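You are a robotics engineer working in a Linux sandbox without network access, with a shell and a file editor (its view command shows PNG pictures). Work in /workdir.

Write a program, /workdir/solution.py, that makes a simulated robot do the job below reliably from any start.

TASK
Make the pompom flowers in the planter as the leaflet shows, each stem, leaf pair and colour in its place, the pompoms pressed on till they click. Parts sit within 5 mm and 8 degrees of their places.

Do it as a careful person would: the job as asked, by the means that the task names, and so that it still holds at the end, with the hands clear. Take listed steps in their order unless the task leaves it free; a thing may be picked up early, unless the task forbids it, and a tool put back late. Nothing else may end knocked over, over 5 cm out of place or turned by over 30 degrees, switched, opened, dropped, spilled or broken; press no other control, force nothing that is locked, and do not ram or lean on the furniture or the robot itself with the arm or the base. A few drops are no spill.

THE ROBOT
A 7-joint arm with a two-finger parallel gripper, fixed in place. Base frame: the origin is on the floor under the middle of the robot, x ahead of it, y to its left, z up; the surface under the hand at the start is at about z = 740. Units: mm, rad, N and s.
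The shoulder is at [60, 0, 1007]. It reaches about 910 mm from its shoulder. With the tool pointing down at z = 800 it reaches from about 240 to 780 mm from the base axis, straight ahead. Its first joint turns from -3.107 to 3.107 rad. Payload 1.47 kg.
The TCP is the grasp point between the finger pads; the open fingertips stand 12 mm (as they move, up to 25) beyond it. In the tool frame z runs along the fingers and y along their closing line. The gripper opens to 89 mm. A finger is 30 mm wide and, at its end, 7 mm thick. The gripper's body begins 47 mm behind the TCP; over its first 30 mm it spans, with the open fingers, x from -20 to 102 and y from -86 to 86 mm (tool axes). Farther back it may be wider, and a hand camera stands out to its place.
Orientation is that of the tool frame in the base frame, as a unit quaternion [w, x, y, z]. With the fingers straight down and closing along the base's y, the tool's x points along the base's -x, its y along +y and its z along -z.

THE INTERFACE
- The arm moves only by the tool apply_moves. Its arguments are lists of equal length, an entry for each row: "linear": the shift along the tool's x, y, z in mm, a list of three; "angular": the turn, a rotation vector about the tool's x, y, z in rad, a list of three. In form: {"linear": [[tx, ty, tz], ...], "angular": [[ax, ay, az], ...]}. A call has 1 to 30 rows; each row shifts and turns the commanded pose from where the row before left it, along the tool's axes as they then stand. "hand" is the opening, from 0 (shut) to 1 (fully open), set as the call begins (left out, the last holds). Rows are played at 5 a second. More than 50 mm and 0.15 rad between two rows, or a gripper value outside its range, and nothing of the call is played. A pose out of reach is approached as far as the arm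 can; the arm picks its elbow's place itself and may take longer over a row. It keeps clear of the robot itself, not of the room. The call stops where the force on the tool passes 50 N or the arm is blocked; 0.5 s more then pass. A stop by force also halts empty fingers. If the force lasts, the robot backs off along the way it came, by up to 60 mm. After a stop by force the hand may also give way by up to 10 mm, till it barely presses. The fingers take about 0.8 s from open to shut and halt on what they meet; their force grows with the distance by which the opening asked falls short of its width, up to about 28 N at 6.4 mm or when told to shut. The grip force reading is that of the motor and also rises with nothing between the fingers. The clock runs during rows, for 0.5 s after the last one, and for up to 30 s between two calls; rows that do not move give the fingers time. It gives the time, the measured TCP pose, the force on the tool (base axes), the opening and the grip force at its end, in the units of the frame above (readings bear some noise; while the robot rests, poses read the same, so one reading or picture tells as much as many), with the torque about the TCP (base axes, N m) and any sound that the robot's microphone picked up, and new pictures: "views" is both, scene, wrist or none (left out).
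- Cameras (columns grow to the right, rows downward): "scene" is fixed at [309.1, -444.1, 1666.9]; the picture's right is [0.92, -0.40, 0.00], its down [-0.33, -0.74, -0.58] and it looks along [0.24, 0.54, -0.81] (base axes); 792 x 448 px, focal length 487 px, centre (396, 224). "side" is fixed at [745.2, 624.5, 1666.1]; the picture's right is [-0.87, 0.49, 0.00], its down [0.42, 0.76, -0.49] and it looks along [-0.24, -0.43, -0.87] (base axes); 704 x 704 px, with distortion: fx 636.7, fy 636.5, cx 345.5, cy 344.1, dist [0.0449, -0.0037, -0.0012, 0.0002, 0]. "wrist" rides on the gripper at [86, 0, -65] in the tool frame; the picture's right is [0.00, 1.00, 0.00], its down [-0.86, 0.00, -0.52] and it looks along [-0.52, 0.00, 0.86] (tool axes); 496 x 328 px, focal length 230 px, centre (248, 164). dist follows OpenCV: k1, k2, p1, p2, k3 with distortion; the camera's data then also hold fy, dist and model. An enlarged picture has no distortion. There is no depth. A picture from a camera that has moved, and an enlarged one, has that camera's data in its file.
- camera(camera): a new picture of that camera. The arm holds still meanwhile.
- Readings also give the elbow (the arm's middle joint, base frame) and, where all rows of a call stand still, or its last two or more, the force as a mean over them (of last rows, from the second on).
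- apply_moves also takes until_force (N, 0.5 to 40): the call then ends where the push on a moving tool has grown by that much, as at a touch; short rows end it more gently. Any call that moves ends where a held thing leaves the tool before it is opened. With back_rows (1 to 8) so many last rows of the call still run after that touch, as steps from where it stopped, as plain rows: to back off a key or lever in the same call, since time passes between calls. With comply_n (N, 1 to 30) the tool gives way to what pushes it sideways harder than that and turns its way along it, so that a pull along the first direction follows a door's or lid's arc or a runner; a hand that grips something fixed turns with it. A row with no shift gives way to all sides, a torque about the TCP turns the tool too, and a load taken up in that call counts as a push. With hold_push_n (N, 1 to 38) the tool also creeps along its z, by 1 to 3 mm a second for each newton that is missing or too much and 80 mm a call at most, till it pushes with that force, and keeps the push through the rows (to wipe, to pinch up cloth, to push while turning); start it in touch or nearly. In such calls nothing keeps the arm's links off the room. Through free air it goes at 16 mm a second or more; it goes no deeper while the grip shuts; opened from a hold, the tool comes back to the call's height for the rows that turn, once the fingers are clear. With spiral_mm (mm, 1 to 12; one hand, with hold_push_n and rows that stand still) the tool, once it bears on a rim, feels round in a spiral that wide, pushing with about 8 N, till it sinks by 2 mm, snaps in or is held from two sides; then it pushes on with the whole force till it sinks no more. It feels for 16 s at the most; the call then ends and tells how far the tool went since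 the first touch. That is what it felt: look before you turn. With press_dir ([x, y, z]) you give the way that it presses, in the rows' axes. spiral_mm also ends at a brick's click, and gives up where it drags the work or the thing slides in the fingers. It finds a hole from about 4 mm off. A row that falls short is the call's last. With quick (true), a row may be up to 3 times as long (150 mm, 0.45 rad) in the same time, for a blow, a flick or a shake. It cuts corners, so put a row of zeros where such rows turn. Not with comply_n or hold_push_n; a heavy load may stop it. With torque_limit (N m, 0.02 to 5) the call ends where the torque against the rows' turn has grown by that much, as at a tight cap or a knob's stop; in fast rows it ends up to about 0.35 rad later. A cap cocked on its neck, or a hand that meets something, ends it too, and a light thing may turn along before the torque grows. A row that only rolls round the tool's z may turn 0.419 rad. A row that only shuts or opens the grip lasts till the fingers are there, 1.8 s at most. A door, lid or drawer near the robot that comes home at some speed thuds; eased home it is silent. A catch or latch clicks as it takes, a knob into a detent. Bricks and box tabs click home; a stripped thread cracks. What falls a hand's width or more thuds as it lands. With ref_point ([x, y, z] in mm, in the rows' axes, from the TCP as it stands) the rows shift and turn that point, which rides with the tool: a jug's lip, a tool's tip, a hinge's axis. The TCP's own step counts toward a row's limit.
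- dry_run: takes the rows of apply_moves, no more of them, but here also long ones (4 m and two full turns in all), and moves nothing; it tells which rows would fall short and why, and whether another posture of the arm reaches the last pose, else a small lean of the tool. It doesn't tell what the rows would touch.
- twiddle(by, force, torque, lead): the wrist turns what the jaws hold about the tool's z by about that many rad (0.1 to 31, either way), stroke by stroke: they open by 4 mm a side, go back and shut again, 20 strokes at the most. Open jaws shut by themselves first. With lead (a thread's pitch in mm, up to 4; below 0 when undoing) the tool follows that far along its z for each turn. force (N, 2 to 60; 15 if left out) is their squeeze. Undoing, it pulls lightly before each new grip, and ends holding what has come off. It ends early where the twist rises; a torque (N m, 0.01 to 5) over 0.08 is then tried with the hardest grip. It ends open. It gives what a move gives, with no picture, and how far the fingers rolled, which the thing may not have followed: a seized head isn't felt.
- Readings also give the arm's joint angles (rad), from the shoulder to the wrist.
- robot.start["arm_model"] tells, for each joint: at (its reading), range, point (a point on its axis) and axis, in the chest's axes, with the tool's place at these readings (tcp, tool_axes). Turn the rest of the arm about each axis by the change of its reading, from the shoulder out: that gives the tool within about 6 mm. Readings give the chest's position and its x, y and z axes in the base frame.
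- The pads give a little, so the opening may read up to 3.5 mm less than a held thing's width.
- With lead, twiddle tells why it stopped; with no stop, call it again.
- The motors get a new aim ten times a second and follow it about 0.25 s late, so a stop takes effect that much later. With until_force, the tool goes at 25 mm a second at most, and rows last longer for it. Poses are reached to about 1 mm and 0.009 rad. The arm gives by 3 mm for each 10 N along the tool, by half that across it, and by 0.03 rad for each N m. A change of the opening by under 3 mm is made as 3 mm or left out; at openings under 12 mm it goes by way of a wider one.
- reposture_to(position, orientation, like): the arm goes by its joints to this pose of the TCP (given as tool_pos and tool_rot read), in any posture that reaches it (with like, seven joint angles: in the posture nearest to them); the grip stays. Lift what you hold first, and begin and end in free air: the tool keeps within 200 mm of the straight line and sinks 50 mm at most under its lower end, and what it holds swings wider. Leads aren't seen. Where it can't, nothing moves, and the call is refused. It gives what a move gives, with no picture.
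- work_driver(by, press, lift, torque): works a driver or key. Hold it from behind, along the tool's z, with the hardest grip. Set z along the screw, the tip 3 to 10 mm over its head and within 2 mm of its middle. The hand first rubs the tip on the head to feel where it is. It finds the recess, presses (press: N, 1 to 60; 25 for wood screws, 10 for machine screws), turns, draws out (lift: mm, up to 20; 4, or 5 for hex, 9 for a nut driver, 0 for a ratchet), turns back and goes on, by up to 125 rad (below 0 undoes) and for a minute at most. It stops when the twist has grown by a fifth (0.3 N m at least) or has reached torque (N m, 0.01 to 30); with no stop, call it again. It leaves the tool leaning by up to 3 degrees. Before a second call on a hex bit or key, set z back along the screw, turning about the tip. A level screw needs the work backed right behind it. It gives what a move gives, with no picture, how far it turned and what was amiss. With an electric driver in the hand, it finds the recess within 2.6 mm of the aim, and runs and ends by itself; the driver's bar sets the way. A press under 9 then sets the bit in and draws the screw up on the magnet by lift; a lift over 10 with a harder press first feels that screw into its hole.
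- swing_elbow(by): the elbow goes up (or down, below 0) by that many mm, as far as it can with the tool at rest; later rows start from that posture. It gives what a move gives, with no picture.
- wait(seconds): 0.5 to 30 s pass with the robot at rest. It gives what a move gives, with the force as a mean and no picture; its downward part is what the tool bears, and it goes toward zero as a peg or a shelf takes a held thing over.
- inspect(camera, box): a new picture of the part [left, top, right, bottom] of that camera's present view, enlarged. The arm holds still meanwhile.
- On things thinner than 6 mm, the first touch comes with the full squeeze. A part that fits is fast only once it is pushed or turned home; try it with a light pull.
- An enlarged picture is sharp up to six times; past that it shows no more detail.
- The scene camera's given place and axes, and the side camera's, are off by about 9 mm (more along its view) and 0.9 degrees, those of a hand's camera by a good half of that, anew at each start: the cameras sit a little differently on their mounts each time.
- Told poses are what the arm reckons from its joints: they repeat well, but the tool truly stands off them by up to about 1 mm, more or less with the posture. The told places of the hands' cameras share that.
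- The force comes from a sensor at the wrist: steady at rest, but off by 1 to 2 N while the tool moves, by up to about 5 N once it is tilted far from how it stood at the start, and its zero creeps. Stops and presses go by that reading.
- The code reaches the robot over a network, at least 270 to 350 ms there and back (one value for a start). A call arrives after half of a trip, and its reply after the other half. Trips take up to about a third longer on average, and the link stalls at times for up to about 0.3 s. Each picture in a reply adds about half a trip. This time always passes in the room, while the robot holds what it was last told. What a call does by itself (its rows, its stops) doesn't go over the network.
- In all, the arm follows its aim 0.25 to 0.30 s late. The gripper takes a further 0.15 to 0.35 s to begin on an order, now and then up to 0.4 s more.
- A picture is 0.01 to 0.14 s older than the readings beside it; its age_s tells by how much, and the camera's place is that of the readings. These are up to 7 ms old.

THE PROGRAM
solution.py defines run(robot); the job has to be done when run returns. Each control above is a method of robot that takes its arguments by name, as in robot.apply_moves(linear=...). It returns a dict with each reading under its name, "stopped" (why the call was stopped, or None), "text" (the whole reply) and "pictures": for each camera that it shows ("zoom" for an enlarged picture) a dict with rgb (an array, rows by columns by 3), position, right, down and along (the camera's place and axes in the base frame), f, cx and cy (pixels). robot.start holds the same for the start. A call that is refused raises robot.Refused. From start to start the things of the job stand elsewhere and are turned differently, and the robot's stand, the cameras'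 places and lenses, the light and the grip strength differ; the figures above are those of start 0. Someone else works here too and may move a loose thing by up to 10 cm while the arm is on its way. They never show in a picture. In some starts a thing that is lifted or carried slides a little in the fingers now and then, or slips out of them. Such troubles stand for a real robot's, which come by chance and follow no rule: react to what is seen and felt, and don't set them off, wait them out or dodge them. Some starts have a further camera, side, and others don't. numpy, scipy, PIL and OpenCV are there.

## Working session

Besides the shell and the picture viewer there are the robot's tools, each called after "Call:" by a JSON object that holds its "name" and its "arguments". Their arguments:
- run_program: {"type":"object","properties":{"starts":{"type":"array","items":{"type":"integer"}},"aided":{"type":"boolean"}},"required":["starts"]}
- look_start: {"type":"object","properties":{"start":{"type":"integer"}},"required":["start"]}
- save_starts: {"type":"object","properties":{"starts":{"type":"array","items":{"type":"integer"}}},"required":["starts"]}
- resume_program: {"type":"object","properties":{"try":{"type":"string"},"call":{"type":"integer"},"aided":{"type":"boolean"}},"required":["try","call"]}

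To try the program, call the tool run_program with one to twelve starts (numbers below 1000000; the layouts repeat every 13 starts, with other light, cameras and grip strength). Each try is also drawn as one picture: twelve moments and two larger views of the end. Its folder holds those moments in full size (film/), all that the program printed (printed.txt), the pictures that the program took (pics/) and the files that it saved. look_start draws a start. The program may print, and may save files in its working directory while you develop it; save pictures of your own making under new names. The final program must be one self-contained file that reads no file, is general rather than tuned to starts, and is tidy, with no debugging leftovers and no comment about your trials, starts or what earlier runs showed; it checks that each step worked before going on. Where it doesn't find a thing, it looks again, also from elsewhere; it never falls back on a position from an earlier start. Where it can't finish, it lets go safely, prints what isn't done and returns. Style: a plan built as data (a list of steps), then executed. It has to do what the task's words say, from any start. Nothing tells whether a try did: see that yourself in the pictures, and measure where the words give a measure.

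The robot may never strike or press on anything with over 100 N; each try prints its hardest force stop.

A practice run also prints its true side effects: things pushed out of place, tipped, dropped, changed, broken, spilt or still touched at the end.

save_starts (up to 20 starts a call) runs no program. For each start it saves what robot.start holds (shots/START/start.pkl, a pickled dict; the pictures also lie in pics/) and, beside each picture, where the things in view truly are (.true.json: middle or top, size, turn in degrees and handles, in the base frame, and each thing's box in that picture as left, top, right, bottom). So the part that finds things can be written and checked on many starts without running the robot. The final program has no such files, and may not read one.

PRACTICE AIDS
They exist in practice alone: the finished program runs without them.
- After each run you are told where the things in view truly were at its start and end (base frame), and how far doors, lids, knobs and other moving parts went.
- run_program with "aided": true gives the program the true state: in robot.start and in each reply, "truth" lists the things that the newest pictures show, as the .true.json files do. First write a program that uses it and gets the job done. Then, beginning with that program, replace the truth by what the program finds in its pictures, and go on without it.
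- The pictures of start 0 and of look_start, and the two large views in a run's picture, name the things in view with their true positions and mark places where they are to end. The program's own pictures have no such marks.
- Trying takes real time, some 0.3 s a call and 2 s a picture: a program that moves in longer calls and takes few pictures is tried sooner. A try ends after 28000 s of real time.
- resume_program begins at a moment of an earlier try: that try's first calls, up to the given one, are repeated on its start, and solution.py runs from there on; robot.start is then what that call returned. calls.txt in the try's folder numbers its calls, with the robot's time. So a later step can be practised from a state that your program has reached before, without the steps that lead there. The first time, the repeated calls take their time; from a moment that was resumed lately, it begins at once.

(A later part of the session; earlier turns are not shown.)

```bash
cd /workdir && cat src/p5_finding.py
```

```text
# ---------------------------------------------------------------- finding the large things

CELL = 5.0
CELLS = np.stack(np.meshgrid(np.arange(150, 1150, CELL), np.arange(-950, 950, CELL), [0], indexing="ij"), -1)[:, :, 0]
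ON_THE_TABLE = np.array([1, 1, 1e-3, 1e-5, 1e-5, 0.01]) * 15     # trust: a shift and a turn about z


def top_down(sights, z):
    """For each sight, its mask as seen on the cells at a height, and the weight to give it."""
    cells = CELLS + z * UP
    values = np.array([sample(mask, view.project(cells)) for view, mask in sights])
    return values, np.array([view.shows(cells) * view.scale(cells) ** 2 for view, _ in sights])


def mean_map(sights, z):
    values, weights = top_down(sights, z)
    return ((values * weights).sum(0) + 0.005) / (weights.sum(0) + 0.01)


def best_rectangle(chart, half, yaws, z, back=np.inf):
    """Where on the chart a rectangle stands out most from the strip round it, and by how much.
    The strip is left out beyond back along the rectangle's x."""
    span = np.ceil((np.hypot(*half) + 20) / CELL) * CELL
    offsets = np.stack(np.meshgrid(*[np.arange(-span, span + 1, CELL)] * 2, [0], indexing="ij"), -1)[:, :, 0]
    within_reach = (CELLS[..., 0] > 300) & (norm(CELLS) < 1050)
    best = (-np.inf, None)
    for yaw in yaws:
        R = turn(yaw * UP)
        gap = Solid(pose(R), (*half, 1e3)).distance(offsets)
        inside, strip = gap < -3, (gap > 4) & (gap < 20) & (offsets @ R[:, 0] < back)
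        pattern = inside / inside.sum() - strip / strip.sum()
        scores = cv2.filter2D(chart.astype(np.float32), -1, pattern.astype(np.float32)) * within_reach
        cell = np.unravel_index(scores.argmax(), scores.shape)
        best = max(best, (scores[cell], pose(R, CELLS[cell] + z * UP)), key=lambda b: b[0])
    return best


def fit_large(kind, sights, T, reach=14.0):
    return fit_shape(sights, kind.pieces, T, reach, ON_THE_TABLE, spacing=6, band=2)


def find_planter(views, palette):
    sights = [(view, palette.white(view)) for view in views]
    top = TABLE + PLANTER_HEIGHT
    score, T = best_rectangle(mean_map(sights, top), (155, 41), np.arange(0, 180, 3) * DEG, top)
    return fit_large(PLANTER, sights, T).pose if score > 0.4 else None


def peg_contrast(board, view, wood):
    """How much lighter than round about the picture is where the board has its pegs."""
    ring = heading(np.arange(12) * 30 * DEG)
    contrasts = [0.0]
    for x, y in PEGS[board.kind.name]:
        spots = apply(board.pose, np.vstack([3.5 * ring + 13 * UP, 16 * ring + 6 * UP]) + [x, y, 0])
        pixels = view.project(spots)
        wooden = sample(wood, pixels) > 0.5
        if view.shows(spots).all() and wooden[:12].mean() > 0.7 and wooden[12:].mean() > 0.4:
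            light = np.log(sample(view.smooth, pixels).mean(-1) + 4)
            contrasts.append(np.clip(np.median(light[:12]) - np.median(light[12:][wooden[12:]]), -0.05, 0.3))
    return np.mean(contrasts)


def spot_boards(views, palette):
    """The poses of the wooden boards, each up to a half turn."""
    sights = [(view, (1 + palette.wood(view) - palette.table(view)) / 2) for view in views]
    chart, poses = mean_map(sights, TABLE + 6), []
    for _ in BOARDS:
        score, T = best_rectangle(chart, (105, 145), np.arange(0, 180, 3) * DEG, TABLE)
        if score > 0.45:
            poses.append(T)
            chart[Thing(BOARDS[0], T).distance(CELLS + TABLE * UP) < 5] = 0.2
    return poses


def make_out_board(views, palette, T):
    """Which board lies at about T, and which way round: its pegs tell, in the first view."""
    sights = [(view, palette.wood(view)) for view in views]
    T = fit_large(BOARDS[0], sights, T).pose
    choices = [Thing(kind, T @ pose(turn(yaw * UP))) for kind in BOARDS for yaw in (0, np.pi)]
    return max(choices, key=lambda board: peg_contrast(board, *sights[0]))


def chart_table(views, palette):
    """The cells that some picture shows as bare table."""
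    values, weights = top_down([(view, palette.table(view)) for view in views], TABLE)
    bare = ndimage.binary_opening(((values > 0.9) & (weights > 0)).any(0), iterations=2)
    labels, _ = ndimage.label(bare)
    return bare & (np.bincount(labels.ravel())[labels] > 400)


def find_leaflet(views, palette, bare):
    chart = np.where(bare, 0, mean_map([(view, palette.white(view)) for view in views], TABLE))
    score, T = best_rectangle(chart, (60, 210), np.arange(-60, 61, 2) * DEG, TABLE, back=30)
    return [Thing(LEAFLET, T @ pose(p=[-60, 0, 0]))] if score > 0.45 else []


def find_walls(bare):
    """Walls are taken to stand along the table's far edge and its two ends."""
    middle, size, angle = cv2.minAreaRect(CELLS[bare][:, :2].astype(np.float32))
    walls = []
    for k in range(4):
        R = turn((angle + 90 * k) * DEG * UP)
        if R[0, 0] > -0.7:
            walls.append(Solid(pose(R, np.r_[middle, TABLE] + (size[k % 2] / 2 + 200) * R[:, 0]), (200, 2000, 2000)))
    return walls


# ---------------------------------------------------------------- the planter's holes

def find_hole(view, palette, place, reach):
    """The pixel of the middle of the dark hole nearest to a place on the planter, or None."""
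    scale, pixel = view.scale(place), view.project(place)
    span = (reach + 2 * HOLE_RADIUS) * scale
    fine = max(1.0, 5 / scale)
    offsets = np.stack(np.meshgrid(*[np.arange(-span, span, 1 / fine)] * 2), -1)
    light = sample(view.rgb.mean(-1).astype(np.float32), pixel + offsets)
    dark = (light < 0.62 * np.percentile(light, 70)) & (sample(palette.green(view), pixel + offsets) < 0.5)
    labels, count = ndimage.label(ndimage.binary_fill_holes(ndimage.binary_opening(dark, iterations=2)))
    area = np.pi * (HOLE_RADIUS * scale * fine) ** 2 * -view.ray(pixel)[2]
    found = []
    for label in range(1, count + 1):
        blob = labels == label
        if 0.55 * area < blob.sum() < 1.5 * area and blob[1:-1, 1:-1].sum() == blob.sum():
            middle = offsets[blob].mean(0)
            if norm(offsets[blob] - middle).max() < 1.35 * HOLE_RADIUS * scale:
                found.append(pixel + middle)
    found = [spot for spot in found if view.shows(view.at_height(spot, place[2]), 0.9 * HOLE_RADIUS * scale)]
    return min(found, key=lambda spot: norm(spot - pixel), default=None)


def hole_rim(planter, hole):
    """Where a hole (-2 to 2) turns dark, just under its chamfer."""
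    return apply(planter, [HOLE_PITCH * hole, 0, -0.8])


def calibrate(views, palette, planter):
    """The camera's true pose in its told one and the planter's pose, from the holes in the views."""
    seen = [(view, hole, find_hole(view, palette, hole_rim(planter, hole), 20))
            for view in views for hole in range(-2, 3)]
    seen = [sighting for sighting in seen if sighting[2] is not None]
    if len(seen) < 14:
        raise Trouble("too few of the planter's holes are seen")

    def poses(x):
        return pose(turn(x[3:6]), x[:3]), nudged(planter, np.r_[x[6:9], 0, 0, x[9]])

    def misses(x):
        correction, place = poses(x)
        rows = [x[:9] / [40, 40, 80, 0.06, 0.06, 0.06, 100, 100, 2.5]]
        for view, hole, pixel in seen:
            rim, true = hole_rim(place, hole), replace(view, pose=view.told @ correction)
            rows.append((true.project(rim) - pixel) / true.scale(rim))
        return np.concatenate(rows)

    sizes = [1, 1, 1, 0.005, 0.005, 0.005, 1, 1, 1, 0.01]
    result = least_squares(misses, np.zeros(10), x_scale=sizes, loss="soft_l1", f_scale=0.3)
    if np.median(np.abs(result.fun)) > 0.5:
        raise Trouble("the planter's holes don't agree between the pictures")
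    return poses(result.x)


# ---------------------------------------------------------------- finding pompoms


def refit(part, views, palette, reach, trust, **options):
    """Fits a part's outline to the views, beginning at its pose. A pompom's outline is fuzzy and
    shows no turn."""
    if part.kind in POMPOMS:
        sights = [(view, palette.vivid(view)) for view in views]
        return fit_shape(sights, part.kind.pieces, part.pose, reach, (*trust[:3], 1e-5, 1e-5, 1e-5), 2.5, 1.2, **options)
    return fit_shape([(view, palette.green(view)) for view in views], part.kind.pieces, part.pose, reach, trust, **options)


def disc(view, centre, radius):
    return view.blot(np.array([[*centre, radius]])) > 0


def spot_pompoms(view, palette, height):
    """Kind and rough middle of each pompom in one picture, were it at about that height."""
    vivid = palette.vivid(view)
    if view.blind is not None:
        vivid = vivid * (view.blind < 0.5)
    whole = ndimage.binary_fill_holes(ndimage.binary_closing(np.pad(vivid, 3), iterations=2))[3:-3, 3:-3]
    depth = ndimage.distance_transform_edt(np.pad(whole, 1))[1:-1, 1:-1]
    spots = []
    while depth.max() > 3:
        pixel = np.array(np.unravel_index(depth.argmax(), depth.shape)[::-1])
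        radius, middle = depth.max(), view.at_height(pixel, height)
        cv2.circle(depth, tuple(int(v) for v in pixel), int(1.5 * radius), 0, -1)
        if 0.6 < radius / view.scale(middle) / FLUFF_RADIUS < 1.6:
            face = disc(view, middle, 0.8 * radius / view.scale(middle)) & (vivid > 0)
            if face.any():
                spots.append((palette.pompom_of(view.rgb[face].mean(0)), middle, radius))
    return spots


def find_pompoms(views, palette, height, blockers):
    """The pompoms that at least two of the views show, as if they stood upright."""
    spots = [(view, *spot) for view in views for spot in spot_pompoms(view, palette, height)]
    found = []
    for kind in POMPOMS:
        rays = [(view.place, unit(middle - view.place)) for view, seen, middle, _ in spots if seen is kind]
        fits = []
        for (a, along_a), (b, along_b) in combinations(rays, 2):
            (s, t), *_ = np.linalg.lstsq(np.array([along_a, -along_b]).T, b - a, rcond=None)
            ends = np.array([a + s * along_a, b + t * along_b])
            if norm(ends[0] - ends[1]) < 14 and TABLE + 8 < ends[0, 2] < SKY:
                guess = Thing(kind, pose(p=ends.mean(0) - kind.middle))
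                fits.append(refit(guess, views, palette, 8, (20, 20, 20, 1, 1, 1), blockers=blockers))
        best = max(fits, key=lambda fit: fit.share, default=None)
        if best and best.share > 0.55:
            found.append(Thing(kind, best.pose))
    return found


def find_socket(view, palette, centre):
    """The way a pompom's socket points, if the picture shows its wooden bead; else None."""
    scale = view.scale(centre)
    red, blue = np.moveaxis(palette.tint(cv2.GaussianBlur(view.smooth, (0, 0), 0.35 * scale)), -1, 0)
    bead = disc(view, centre, POMPOM_RADIUS - 1.7) & (red > 0.05) & (red < 0.65) & (blue > -0.55) & (blue < 0.08)
    labels, _ = ndimage.label(ndimage.binary_closing(bead, iterations=int(scale) + 1))
    blob = ndimage.binary_fill_holes(labels == 1 + np.bincount(labels.ravel(), minlength=2)[1:].argmax())
    if blob.sum() < 15 * scale ** 2:
        return None
    ray = view.ray(np.argwhere(blob).mean(0)[::-1])
    nearest = view.place + ray * ((centre - view.place) @ ray) - centre
    return unit(nearest - ray * np.sqrt(max(0, 19.5 ** 2 - nearest @ nearest)))


# ---------------------------------------------------------------- finding stems and leaves

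VOXEL = 3.0


def carve(sights, middle, radius):
    """The points round middle that are green in every sight."""
    span = np.arange(-radius, radius, VOXEL)
    points = grid(middle[0] + span, middle[1] + span, np.arange(TABLE + 1.5, SKY - 30, VOXEL), 0)[:, :3]
    for view, mask in sights:
        points = points[sample(mask, view.project(points)) > 0.3]
        points = points[view.shows(points)]
    return points


def longest_run(cloud, random):
    """The ends of the straight stretch that holds most of the cloud, and which points it holds."""
    best = np.zeros(len(cloud), bool)
    for a, b in cloud[random.integers(len(cloud), size=(150, 2))]:
        if 15 < norm(b - a) < 160:
            along = (cloud - a) @ unit(b - a)
            near = norm(cloud - a - np.outer(along, unit(b - a))) < 9
            order = np.sort(along[near])
            breaks = order[:-1][np.diff(order) > 9] + 1
            held = near & (np.searchsorted(breaks, along) == np.searchsorted(breaks, 0))
            best = held if held.sum() > best.sum() else best
    if best.sum() < 3:
        return cloud[:2], np.ones(len(cloud), bool)
    middle = cloud[best].mean(0)
    axis = np.linalg.svd(cloud[best] - middle, full_matrices=False)[2][0]
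    along = (cloud[best] - middle) @ (axis := axis * np.sign(axis[2] + 1e-9))
    return middle + np.outer([along.min(), along.max()], axis), best


def guesses(ends, floor):
    """Kinds and poses of the green parts that might stretch between two ends, the lower one first.
    An upright stem there would stand on floor."""
    axis, length = unit(ends[1] - ends[0]), norm(ends[1] - ends[0])
    if axis[2] > 0.9:
        foot = ends[1] - axis * (ends[1, 2] - floor) / axis[2]
        return [(kind, pose(swing(UP, axis), foot)) for kind in STEMS if abs(norm(ends[1] - foot) - kind.length) < 17]
    found = [(kind, pose(swing(UP, way), ends.mean(0) - kind.length / 2 * way))
             for kind in STEMS if -14 < kind.length - length < 22 for way in (axis, -axis)]
    if 28 < length < 110:
        across = unit(np.cross(UP, axis))
        slides = [0] if 52 < length < 76 else [length / 2 - 32, 32 - length / 2]
        for slide, roll in product(slides, np.arange(0, 360, 45) * DEG):
            R = np.array([axis, across, np.cross(axis, across)]).T @ turn(roll * X)
            found.append((LEAF, pose(R, ends.mean(0) + slide * axis - R @ LEAF.middle)))
    return found


def settled(part, floor):
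    """A part that stands about upright on the floor does so exactly; only a stem may lean in its hole."""
    foot, axis = part.pose[:3, 3], part.pose[:3, 2]
    if part.kind is LEAF and part.tilt < 7 * DEG and abs(foot[2] - floor) < 3:
        return Thing(LEAF, pose(swing(axis, UP) @ part.pose[:3, :3], [*part.centre[:2], floor]))
    if part.kind in STEMS and part.tilt < 10 * DEG and abs(foot[2] - floor) < 8:
        return Thing(part.kind, shifted(part.pose, (floor - foot[2]) * axis))
    return part


def find_greens(views, palette, middle, radius, known, blockers, floor):
    """The stems and leaf pairs round middle, other than the known ones."""
    sights = [(view, palette.green(view)) for view in views]
    cloud, random, found = carve(sights, middle, radius), np.random.default_rng(0), []
    for thing in known:
        cloud = cloud[thing.distance(cloud) > 7]
    while len(cloud) > 25:
        ends, held = longest_run(cloud, random)
        if held.sum() < 25:
            break
        rough = [(kind, fit_shape(sights, kind.pieces, T, spacing=3, band=0.8, rounds=6))
                 for kind, T in guesses(ends, floor(ends[0]))]
        rough.sort(key=lambda guess: -guess[1].share)
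        fits = [(kind, fit_shape(sights, kind.pieces, fit.pose, 2.5, blockers=blockers)) for kind, fit in rough[:2]]
        kind, fit = max(fits, key=lambda guess: guess[1].share, default=(None, None))
        if fit and fit.share > 0.55:
            thing = settled(Thing(kind, fit.pose), floor(fit.pose[:3, 3]))
            near = thing.distance(cloud) < 7
            if (near & held).sum() > 15:
                found.append(thing)
                held = near
        cloud = cloud[~held]
    return found
```

```bash
cd /workdir && cat src/p6_scene.py
```

```text
# ---------------------------------------------------------------- keeping track of the table

TABLE_TOP = block((1500, 1500, 100), [600, 0, TABLE - 100])
UP_TO_THE_SKY = block((1500, 1500, 100), [600, 0, SKY - 115])


class Scene:
    """What stands where, as last seen."""

    def __init__(self):
        self.planter = None     # its pose
        self.boards, self.leaflet, self.walls = [], [], []
        self.bare = None        # the cells that are bare table
        self.loose = []
        self.planted = {}       # step: the pose of its part in the planter's frame
        self.upright = {}       # kind of pompom: whether it was last put down upright
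        self.stale = True       # things may be anywhere

    def planted_part(self, step):
        return Thing(step.kind, self.planter @ self.planted[step])

    def planted_parts(self, but=None):
        return [self.planted_part(step) for step in self.planted if step is not but]

    def floor(self, point):
        """The height on which an upright part stands at a point: table, board or a hole's bottom."""
        spot = np.r_[point[:2], TABLE + 3]
        if Thing(PLANTER, self.planter).distance(spot) < 0:
            return TABLE + PLANTER_HEIGHT - HOLE_DEPTH
        return TABLE + 6 * any(board.solids[0].distance(spot) < 4 for board in self.boards)

    def large(self):
        """The solids that may hide a part."""
        things = self.leaflet + ([] if self.planter is None else [Thing(PLANTER, self.planter)])
        rails = [board.solids[1] for board in self.boards if board.kind is BOARDS[0]]
        return rails + [solid for thing in things for solid in thing.solids]

    def supports(self):
        return [TABLE_TOP] + [board.solids[0] for board in self.boards]

    def standing(self, without=None):
        """Every solid that stands on the supports, but for one part's."""
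        parts = [part for part in self.loose + self.planted_parts() if part is not without]
        pegs = [solid for board in self.boards for solid in board.solids[-2 * len(PEGS[board.kind.name]):]]
        return self.walls + self.large() + pegs + [solid for part in parts for solid in part.solids]

    def solids(self):
        return self.supports() + self.standing() + [UP_TO_THE_SKY] * self.stale

    def free_spots(self, near):
        """A few places of bare table with room round them, the best first."""
        spots = (CELLS + TABLE * UP)[ndimage.binary_erosion(self.bare, iterations=10)][::3]
        solids = self.standing() + self.supports()[1:]
        room = np.min([solid.distance(spots + 10 * UP) for solid in solids], axis=0)
        cost = (np.maximum(0, 150 - room) / 50) ** 2 + ((norm(spots - [60, 0, TABLE]) - 480) / 90) ** 2
        cost += norm(spots - near) / 400 + 100 * (room < 50)
        chosen = []
        while len(chosen) < 5 and cost.min() < 100:
            chosen.append(spots[cost.argmin()])
            cost[norm(spots - chosen[-1]) < 70] = np.inf
        return chosen


class Finder:
    """Looks over the table and keeps the scene up to date."""

    # Where the camera goes along y for a survey, and which side of the hand it is on.
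    STATIONS = ((110, -1), (-390, -1), (-170, 1), (330, 1), (560, 1), (-600, -1))

    def __init__(self, eye, scene):
        self.eye, self.arm, self.scene = eye, eye.arm, scene
        self.palette = None
        self.surveys = 0

    def from_the_sky(self, point, radius, directions):
        """A close-up taken with the whole hand higher than anything on the table."""
        overhang = max(25, self.arm.load[:, 2].max(initial=0))
        height = max(SKY + 75 + overhang - point[2], 3 * radius, 160)
        places = point + directions * height / directions[:, 2:]
        blockers = [solid for solid in self.scene.large() if solid.distance(point) > 0.9 * min(radius, 30)]
        return self.eye.look(point, radius, places, blockers, self.scene.solids() + [UP_TO_THE_SKY])

    def all_round(self, point, radius):
        """Up to three close-ups from well-spread directions."""
        directions, views, used = from_above(np.arange(0, 360, 30) * DEG, np.array([50, 63, 78]) * DEG), [], []
        while len(views) < 3:
            choice = directions
            if len(views) == 2:
                aside = np.abs(directions @ unit(np.cross(*used))) > 0.35
                choice = directions[aside] if aside.any() else directions
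            view = self.from_the_sky(point, radius, choice) or self.from_the_sky(point, radius, directions)
            if view is None:
                break
            views.append(view)
            used.append(unit(view.place - point))
            directions = directions[angle_between(directions, used[-1]) > 32 * DEG]
        return views

    def sweep(self):
        """Wide pictures of the whole table; each sweep takes them from other places."""
        scene, views = self.scene, []
        x = (520, 430, 580)[self.surveys % 3]
        self.surveys += 1
        for y, side in self.STATIONS:
            target = pose(hand_down(side * np.pi / 2), [x, y - 86 * side, SKY + 110])
            postures, good = self.arm.kinematics.inverse(target)
            if good[0] and self.arm.gaps(target, postures)[0] > 50:
                self.arm.travel(target)
                views.append(self.eye.picture())
            if len(views) == 4 and not scene.walls:
                self.palette = Palette(views)
                self.chart(views)
        return views

    def chart(self, views):
        scene = self.scene
        scene.bare = chart_table(views, self.palette)
        scene.walls = find_walls(scene.bare)
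        scene.leaflet = find_leaflet(views, self.palette, scene.bare) or scene.leaflet

    def calibrate(self, planter):
        """Finds how the camera truly sits on the hand, and gives the planter's exact pose."""
        views = []
        for way, elevation in ((0, 88), (90, 55), (135, 48), (180, 55), (270, 55), (0, 55)):
            ways = azimuth(planter[:3, 0]) + (way + np.array([-20, 0, 20])) * DEG
            places = planter[:3, 3] + from_above(ways, elevation * DEG) * 260 / np.sin(elevation * DEG)
            target = self.eye.viewpoint(planter[:3, 3], 90, places, self.scene.large(), None)
            if target is not None:
                self.arm.travel(target)
                views.append(self.eye.close_up([hole_rim(planter, -2), hole_rim(planter, 2)], 30))
        self.eye.correction, planter = calibrate(views, self.palette, planter)
        return planter

    def survey(self):
        """Finds everything anew."""
        scene = self.scene
        scene.stale = True
        views = self.sweep()
        planter = find_planter(views, self.palette)
        if planter is None:
            raise Trouble("the planter isn't seen")
        if scene.planter is None:
            planter = self.calibrate(planter)
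            views = [replace(view, pose=view.told @ self.eye.correction) for view in views]
        self.note_planter(planter)
        self.chart(views)
        scene.boards = []
        for T in spot_boards(views, self.palette):
            top = self.from_the_sky(T[:3, 3], 120, from_above(np.arange(0, 360, 45) * DEG, [75 * DEG, 88 * DEG]))
            scene.boards.append(make_out_board([top] * (top is not None) + views, self.palette, T))
        self.check_row()
        self.take_stock(views)
        scene.stale = False

    def note_planter(self, planter):
        """The row counts from the robot's left, and keeps its sense if the planter is moved."""
        sense = -Y if self.scene.planter is None else self.scene.planter[:3, 0]
        self.scene.planter = planter @ pose(turn(np.pi * UP * (planter[:3, 0] @ sense < 0)))

    def planter_in_place(self, view):
        planter = self.scene.planter
        fit = fit_large(PLANTER, [(view, self.palette.white(view))], planter, 8)
        return fit.share > 0.55 and norm(apply(fit.pose, PLANTER.points) - apply(planter, PLANTER.points)).max() < 6

    def find_planter_again(self):
        """Looks for the planter round where it stood. The hand may be holding a part."""
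        views, near = [], self.scene.planter[:3, 3]
        for way in (90, 270):
            directions = from_above((way + np.array([-60, -30, 0, 30, 60])) * DEG, [65 * DEG, 80 * DEG])
            if self.from_the_sky(near, 100, directions):
                views.append(self.eye.picture())
        planter = find_planter(views, self.palette) if views else None
        if planter is None:
            raise Trouble("the planter isn't seen")
        self.note_planter(planter)

    def inspect(self, step, views):
        """Notes how the step's part sits at its place, if the views show it there."""
        scene, kind = self.scene, step.kind
        place = scene.planter @ step.place
        blockers = scene.large() + [solid for part in scene.planted_parts(but=step) for solid in part.solids]
        trust = (1.5, 1.5, 1.5, 0.03, 0.03, 1e-5) if kind in STEMS else (2.5, 2.5, 2, 0.04, 0.04, 0.2)
        for yaw in (0, 20, -20, 40, -40, 60, -60, 80, -80) if kind is LEAF else (0,):
            guess = Thing(kind, place @ pose(turn(yaw * DEG * UP)))
            fit = refit(guess, views, self.palette, 5, trust, frame=pose(p=place[:3, 3]), blockers=blockers)
            if fit.share > 0.55 and norm(Thing(kind, fit.pose).centre - guess.centre) < 8:
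                scene.planted[step] = inv(scene.planter) @ fit.pose
                return True
        return False

    def check_row(self):
        """Looks whether all that was planted is there, and forgets what isn't."""
        scene = self.scene
        views = self.all_round(scene.planter[:3, 3] + 60 * UP, 150) if scene.planted else []
        for step in reversed(list(scene.planted)):
            carries = step.kind in STEMS and sum(other.hole == step.hole for other in scene.planted) > 1
            if not (carries or self.inspect(step, views)
                    or self.inspect(step, self.all_round(scene.planted_part(step).centre, step.kind.radius + 15))):
                del scene.planted[step]

    def on_the_table(self, view, point):
        scene = self.scene
        return (point[0] > 170 and not view.hidden(point[None], scene.walls)[0]
                and not any(view.hidden(point[None] + 4 * UP, thing.solids)[0] for thing in scene.leaflet))

    def take_stock(self, views):
        """Notes the loose parts that the wide views show, and looks closely at every green one."""
        scene = self.scene
        scene.loose = []
        for kind in set(POMPOMS) - {step.kind for step in scene.planted}:
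            spots = [(radius * -view.ray(view.project(middle))[2], middle) for view in views
                     for seen, middle, radius in spot_pompoms(view, self.palette, TABLE + 24)
                     if seen is kind and self.on_the_table(view, middle)]
            if spots:
                scene.loose.append(Thing(kind, pose(p=max(spots, key=lambda spot: spot[0])[1] - kind.middle), 15))
        tried = []
        while len(tried) < 14:
            spots = [spot for view in views for spot in self.green_spots(view)
                     if all(norm(spot - other) > 30 for other in tried)]
            if not spots:
                break
            tried.append(min(spots, key=lambda spot: norm(spot - self.arm.pose[:3, 3])))
            self.examine(np.mean([spot for spot in spots if norm(spot - tried[-1]) < 75], 0) + 55 * UP, 125)

    def green_spots(self, view):
        """Places on the table of green patches that no known part accounts for."""
        parts = self.scene.loose + self.scene.planted_parts()
        known = view.blot(np.vstack([NO_LOAD] + [carried(part.pose, part.kind.balls + [0, 0, 0, 7]) for part in parts]))
        labels, count = ndimage.label((self.palette.green(view) > 0) & (known + view.blind == 0))
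        spots = []
        for label in range(1, count + 1):
            points = view.at_height(np.argwhere(labels == label)[:, ::-1], TABLE + 15)
            foot = points[norm(points - view.place).argmin()]
            if len(points) > 90 * view.scale(foot) ** 2 > 15 and self.on_the_table(view, foot):
                spots.append(foot)
        return spots

    def examine(self, point, radius):
        """Looks closely at what lies round a point and notes it. Gives the parts and the views."""
        scene, views = self.scene, self.all_round(point, radius)
        if len(views) < 2:
            return [], views

        def covered(part):
            corners = Solid(part.pose @ pose(p=part.kind.middle), np.ptp(part.kind.points, axis=0) / 2, 3).corners
            return np.abs(corners - point)[:, :2].max() < radius + 20 and all(v.shows(corners).all() for v in views)

        blockers = scene.large()
        found = find_greens(views, self.palette, point, radius + 20, scene.planted_parts(), blockers, scene.floor)
        found += find_pompoms(views, self.palette, point[2], blockers)
        planted = {step.kind for step in scene.planted if step.kind in POMPOMS}
        found = [part for part in found if covered(part) and part.kind not in planted]

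        def superseded(old):
            return covered(old) or any(norm(old.centre - new.centre) < 15 or old.kind is new.kind in POMPOMS
                                       for new in found)

        scene.loose = [old for old in scene.loose if not superseded(old)] + found
        return found, views

    def locate(self, kind):
        """A loose part of that kind, freshly and closely seen. If it isn't where it was noted,
        other things may have been moved too."""
        scene = self.scene
        for _ in range(4):
            surveyed = scene.stale
            if surveyed:
                self.survey()
            known = [part for part in scene.loose if part.kind is kind]
            if known:
                guess = min(known, key=self.handiness)
                found, views = self.examine(guess.centre, kind.radius + (30 if kind in STEMS else 40))
                found = [part for part in found if part.kind is kind]
                part = min(found, key=lambda part: norm(part.centre - guess.centre), default=None)
                if part and (surveyed or norm(part.centre - guess.centre) < guess.doubt):
                    if kind in POMPOMS:
                        self.orient(part, views)
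                    return part
            scene.stale = True
        raise Trouble(f"no {kind.name} is found")

    def handiness(self, part):
        """Lower for a part that stands upright, near the robot and near the hand."""
        return 150 * min(part.tilt, 1) + norm(part.centre) / 3 + norm(part.centre - self.arm.pose[:3, 3])

    def orient(self, pompom, views):
        """Turns the pompom's pose to where its socket is. One that may have rolled is also looked at
        from low down; a socket that isn't seen is on a side that can't be seen, else underneath."""
        scene, centre = self.scene, pompom.centre
        sockets = [socket for view in views if (socket := find_socket(view, self.palette, centre)) is not None]
        if not sockets and scene.upright.get(pompom.kind, scene.floor(centre) > TABLE):
            return
        ways, blockers = np.arange(0, 360, 15) * DEG, scene.standing(without=pompom)
        unseen = np.full(len(ways), np.pi)
        for apart, elevation in product((70 * DEG, 40 * DEG), (17 * DEG, 25 * DEG)):
            while not sockets and unseen.max() > apart:
                directions = from_above(ways[unseen > apart], elevation)
                view = self.eye.look(centre, 27, np.vstack([centre + d * directions for d in (190, 280)]), blockers)
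                if view is None:
                    break
                unseen = np.minimum(unseen, np.abs(wrap(ways - azimuth(view.place - centre))))
                sockets += [socket] if (socket := find_socket(view, self.palette, centre)) is not None else []
        if not sockets and unseen.max() > 50 * DEG:
            sockets = [from_above(ways[unseen.argmax()], -31 * DEG)[0]]
        if sockets:
            R = swing(-UP, np.sum(sockets, axis=0))
            pompom.pose = pose(R, centre - R @ pompom.kind.middle)
```

```bash
cd /workdir && cat src/p7_planning.py src/p8_hand.py
```

```text
# ---------------------------------------------------------------- choosing grips

@dataclass
class Grip:
    hold: np.ndarray    # the part's pose in the tool frame
    width: float
    cost: float
    firm: bool = True   # good enough to mount the part with
    opening: float = 0.0    # with which the fingers come and go


def pinches(contact, closing, width, angles, depths, offsets, cost, firm=True):
    """Grips that close along an axis through a point of a part. The fingers come from the part's z
    (or y, if that is the axis), turned about the axis by an angle; the point lies depth behind
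    their tips and offset beside their middle."""
    straight = -UP if abs(closing[2]) < 0.5 else Y
    grips = []
    for angle, depth, offset in product(angles, depths, offsets):
        z = turn(angle * DEG * closing) @ straight
        R = np.array([np.cross(closing, z), closing, z]).T
        tool = pose(R, contact - R @ [offset, 0, fingertip(width) - depth])
        grips.append(Grip(inv(tool), width, cost(depth, offset), firm))
    return grips


@cache
def grips_of(kind):
    all_round, grips = range(-180, 180, 15), []
    if kind in STEMS:
        for closing, down in product(heading(np.arange(0, 360, 20) * DEG), (24, 37, 50)):
            if kind.length - down > kind.shoulder + 19:
                grips += pinches((kind.length - down) * UP, closing, 8.0, (-60, -45, -30, -20, -10, 0, 10, 20, 30, 45, 60),
                                 (17, 9, 2), (0,), lambda depth, _: (17 - depth) / 10 + (50 - down) / 50)
                grips += pinches((kind.length - down) * UP, closing, 8.0, (-60, -45, 45, 60),
                                 (6, 3), (-11, 11), lambda depth, _: (20 - depth) / 10)
    elif kind is LEAF:
        for side in (1, -1):
            grips += pinches(7 * UP, side * Y, 16.8, all_round, (5, 3, 1), (-7, 0, 7),
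                             lambda depth, offset: (5 - depth) / 4 + 0.5 * (offset == 0))
            grips += pinches(20.5 * UP, side * X, 67.3, all_round, (14, 9, 5), (-7, 0, 7),
                             lambda depth, offset: 1 + (14 - depth) / 12 + abs(offset) / 14, firm=False)
            grips += pinches(7 * UP, side * UP, 14.0, (-15, 0, 15, 165, 180, 195), (6, 3), (0,),
                             lambda depth, _: 1 + (6 - depth) / 4, firm=False)
    else:
        for closing in heading(np.arange(0, 360, 15) * DEG):
            grips += pinches(kind.middle, closing, 40.5, all_round, (17, 13, 9, 6), (0,),
                             lambda depth, _: (17 - depth) / 12)
    return grips


def awkwardness(tools):
    """A cost for leaning the hand; infinite where it leans too far."""
    lean = np.arctan2(tools[..., 2, 0], -tools[..., 2, 2])
    roll = np.abs(tools[..., 2, 1])
    fine = (lean > -47 * DEG) & (lean < 66 * DEG) & (roll < 0.35)
    return np.where(fine, (lean / np.where(lean > 0, 0.8, 0.6)) ** 2 + (roll / 0.15) ** 2, np.inf)


def restlessness(kind, R):
    """A cost for laying a part on the table with these axes: low if it will stand upright, higher
    if it will lie so that it can be stood up next."""
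    tilt = np.arccos(np.clip(R[..., 2, 2], -1, 1))
    if kind in STEMS:
        return 4 * np.abs(tilt - np.pi / 2)
    if kind is LEAF:
        on_its_side = (np.abs(R[..., 2, 0]) < 0.25) & (tilt < 105 * DEG)
        return np.where(tilt < 25 * DEG, (tilt / 0.25) ** 2, np.where(on_its_side, 9, 12 + 2 * tilt))
    return np.where(tilt < 20 * DEG, (tilt / 0.25) ** 2, 7 + 3 * np.maximum(tilt, 1.4))


class Planner:
    """Finds grips that let the hand both take a part and bring it to where it is wanted."""

    def __init__(self, arm, scene):
        self.arm, self.scene = arm, scene

    def crowding(self, tools, width, opening, rise, without=None):
        """A cost for coming straight down by rise to each of the tool poses and working the fingers
        there; infinite where the arm doesn't reach or something is in the way."""
        arm, costs = self.arm, np.full(len(tools), np.inf)
        standing = self.scene.standing(without)
        balls = np.vstack([finger_balls(width), finger_balls((width + opening) / 2), hand_balls(opening)])
        index = np.flatnonzero(clearance(tools, balls, self.scene.supports(), 3) > 1.2)
        gaps = np.full(len(index), 8.0)
        for height in np.linspace(0, rise, 4):
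            if len(index):
                gaps = np.minimum(gaps, clearance(shifted(tools[index], height * UP), balls, standing, 8))
                index, gaps = index[gaps > 1.2], gaps[gaps > 1.2]
        if len(index):
            postures, good = arm.kinematics.inverse(tools[index])
            good &= arm.kinematics.inverse(shifted(tools[index], rise * UP), postures)[1]
            good &= arm.forearm_gaps(postures, standing + [TABLE_TOP]) > 10
            costs[index[good]] = (3 * (1 - gaps / 8) ** 2 + 0.05 * postures[:, 6] ** 2)[good]
        return costs

    def picks(self, part, grips, rise, without):
        """The grips with which the hand can take the part where it lies, with what that costs."""
        own = [Solid(solid.pose, solid.half, solid.radius) for solid in part.kind.solids]
        found = []
        for width in {grip.width for grip in grips}:
            group = [grip for grip in grips if grip.width == width]
            holds = inv(np.array([grip.hold for grip in group]))
            costs = awkwardness(part.pose @ holds) + [grip.cost for grip in group]
            index = np.flatnonzero(np.isfinite(costs))
            if len(index):
                index = index[clearance(holds[index], body_balls(width), own, 3) > 1]
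            if not len(index):
                continue
            spares = np.array([17.0, 9.0])
            options = [self.crowding(part.pose @ holds[index], width, width + spare, rise, without) for spare in spares]
            options[1] += 1
            for i, spare, cost in zip(index, spares[np.argmin(options, axis=0)], np.min(options, axis=0)):
                if np.isfinite(cost):
                    found.append(replace(group[i], cost=costs[i] + cost, opening=width + spare))
        return found

    def best_place(self, grip, tools, costs, rise):
        """Of the tool poses for letting go, the cheapest that the hand can take, and its cost."""
        costs = costs + awkwardness(tools)
        order, best = np.argsort(costs)[:np.isfinite(costs).sum()], (np.inf, None)
        for batch in np.array_split(order, len(order) // 60 + 1):
            if not len(batch) or costs[batch[0]] + 0.3 >= best[0]:
                break
            totals = costs[batch] + self.crowding(tools[batch], grip.width, grip.width + 14, rise)
            best = min(best, (totals.min(), tools[batch[totals.argmin()]]), key=lambda b: b[0])
        return best

    def choose(self, picks, places, rise):
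        """The pick that, with the best of the places it allows, costs least. None if there is none."""
        bounds = []
        for grip in picks:
            tools, costs = places(grip)
            bounds.append(grip.cost + (costs + awkwardness(tools)).min())
        best = (np.inf, None)
        for tries, i in enumerate(np.argsort(bounds)):
            if bounds[i] + 0.5 >= best[0] or tries > (25 if best[1] else 120):
                break
            cost = picks[i].cost + self.best_place(picks[i], *places(picks[i]), rise)[0]
            best = min(best, (cost, picks[i]), key=lambda b: b[0])
        return best[1]

    def table_places(self, kind, near):
        """A function that gives, for a grip, tool poses that lay the part on free table, and their costs."""
        spots = np.array(self.scene.free_spots(near)).reshape(-1, 3)
        if not len(spots):
            raise Trouble("no free place on the table")
        leant = hand_down(0, np.outer(np.arange(-45, 61, 7.5) * -DEG, Y))
        spins = pose(turn(np.outer(np.arange(0, 360, 30) * DEG, UP)), spots[:, None]).reshape(-1, 4, 4)
        spot_costs = np.repeat(0.25 * np.arange(len(spots)), 12)

        def places(grip):
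            axes = leant @ grip.hold[:3, :3]
            origins = -axes @ kind.middle * [1, 1, 0] - (axes[:, 2] @ kind.points.T).min(1)[:, None] * UP
            tools = pose(axes, origins) @ inv(grip.hold)
            balls = hand_balls(grip.width)
            lift = np.maximum(0, 1.5 - (apply(tools, balls[:, :3])[..., 2] - balls[:, 3]).min(1))
            costs = restlessness(kind, axes) + np.where(lift < 12, lift / 2, np.inf)
            tools = shifted(tools, lift[:, None] * UP)
            return (spins[:, None] @ tools).reshape(-1, 4, 4), (spot_costs[:, None] + costs).ravel()

        return places


# ---------------------------------------------------------------- taking parts and laying them down

RISE = 50.0     # the hand comes to a part, and leaves it, straight up and down by this much


class Hand:
    """Takes parts, watches how they sit in the fingers, and lays them down."""

    def __init__(self, finder, planner):
        self.finder, self.planner = finder, planner
        self.arm, self.eye, self.scene = finder.arm, finder.eye, finder.scene
        self.kind = self.grip = None
        self.felt = None    # the hold as it follows from touches, without the last picture's say

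    @property
    def load(self):
        return Thing(self.kind, self.arm.pose @ self.grip.hold)

    @property
    def empty(self):
        return self.kind is None or not -7 < self.arm.opening - self.grip.width < 4

    def note_hold(self, T):
        """Notes that the load is now at the pose T."""
        self.grip = replace(self.grip, hold=inv(self.arm.pose) @ T)
        self.arm.load = carried(self.grip.hold, self.kind.balls)

    def take(self, part, grip):
        arm = self.arm
        arm.jaws(grip.opening)
        arm.travel(shifted(part.pose @ inv(grip.hold), RISE * UP))
        view = self.eye.close_up(part.points, 12)
        fit = refit(part, [view], self.finder.palette, 4, (2, 2, 0.3, 0.005, 0.005, 0.03), blockers=self.scene.large())
        if fit.length > 40:
            if fit.share < 0.45 or norm(Thing(part.kind, fit.pose).centre - part.centre) > 5:
                raise Trouble(f"the {part.kind.name} isn't where it was")
            part.pose = fit.pose
        goal = (part.pose @ inv(grip.hold))[:3, 3]
        arm.ease(np.zeros(3), goal - 2 * UP)
        if norm(arm.pose[:3, 3] - goal) > 3:
            raise Trouble(f"something is in the way of the {part.kind.name}")
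        arm.jaws(0)
        self.kind, self.grip = part.kind, grip
        if self.empty:
            raise Trouble(f"the fingers missed the {part.kind.name}")
        self.note_hold(part.pose)
        self.felt = self.grip.hold
        self.scene.loose = [other for other in self.scene.loose if norm(other.centre - part.centre) > 8]
        if stopped := arm.shift(RISE * UP, 5, until_force=25)["stopped"]:
            raise Trouble(f"the {part.kind.name} doesn't come up: {stopped}")

    def gauge(self, view):
        """Corrects the hold by a picture of the load, which may have slid in the fingers."""
        arm = self.arm
        view = replace(view, blind=view.blot(carried(arm.pose, balls_in_view(arm.opening))))
        across = unit(np.cross(arm.pose[:3, 1], UP))
        frame = pose(np.array([across, np.cross(UP, across), UP]).T, apply(arm.pose, [0, 0, 10]))
        part = Thing(self.kind, arm.pose @ self.felt)
        fit = refit(part, [view], self.finder.palette, 3, (0.7, 1.5, 1, 0.01, 0.03, 0.02), frame=frame)
        if fit.share < 0.6:
            loose = refit(part, [view], self.finder.palette, 12, (4, 1.5, 6, 0.02, 0.25, 0.05), frame=frame)
            if loose.share > fit.share + 0.1:
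                fit, self.felt = loose, inv(arm.pose) @ loose.pose
        if self.empty or fit.share < 0.35:
            raise Trouble(f"the {self.kind.name} isn't seen in the fingers")
        self.note_hold(fit.pose)

    def let_go(self, rise):
        """Opens the fingers and draws straight up. Gives the part as it was left."""
        part = self.load
        self.arm.jaws(self.grip.width + 14)
        self.kind, self.arm.load = None, NO_LOAD
        if stopped := self.arm.shift(rise * UP, 5, until_force=6)["stopped"]:
            raise Trouble(f"the hand doesn't come free of the {part.kind.name}: {stopped}")
        return part

    def lay_down(self):
        """Lays the load on free table, upright if the grip allows."""
        arm, kind = self.arm, self.kind
        places = self.planner.table_places(kind, self.scene.planter[:3, 3])
        _, tool = self.planner.best_place(self.grip, *places(self.grip), RISE)
        if tool is None:
            raise Trouble(f"no place is found for the {kind.name}")
        arm.travel(shifted(tool, 15 * UP))
        arm.shift(-20 * UP, 1.5, until_force=3)
        part = self.let_go(RISE)
        self.scene.loose.append(replace(part, doubt=np.inf))
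        self.scene.upright[kind] = part.tilt < 20 * DEG

    def rearrange(self, part, picks):
        """Lays a part down so that it is handier. A ball can be taken any way round, if need be."""
        places = self.planner.table_places(part.kind, self.scene.planter[:3, 3])
        grip = self.planner.choose(picks, places, RISE)
        if grip is None and part.kind in POMPOMS and part.tilt > 0.01:
            ball = Thing(part.kind, pose(p=part.centre - part.kind.middle))
            self.rearrange(ball, self.planner.picks(ball, grips_of(ball.kind), RISE, part))
            self.scene.upright[part.kind] = False
        elif grip is None:
            raise Trouble(f"the {part.kind.name} can't be taken where it lies")
        else:
            self.take(part, grip)
            self.lay_down()
```

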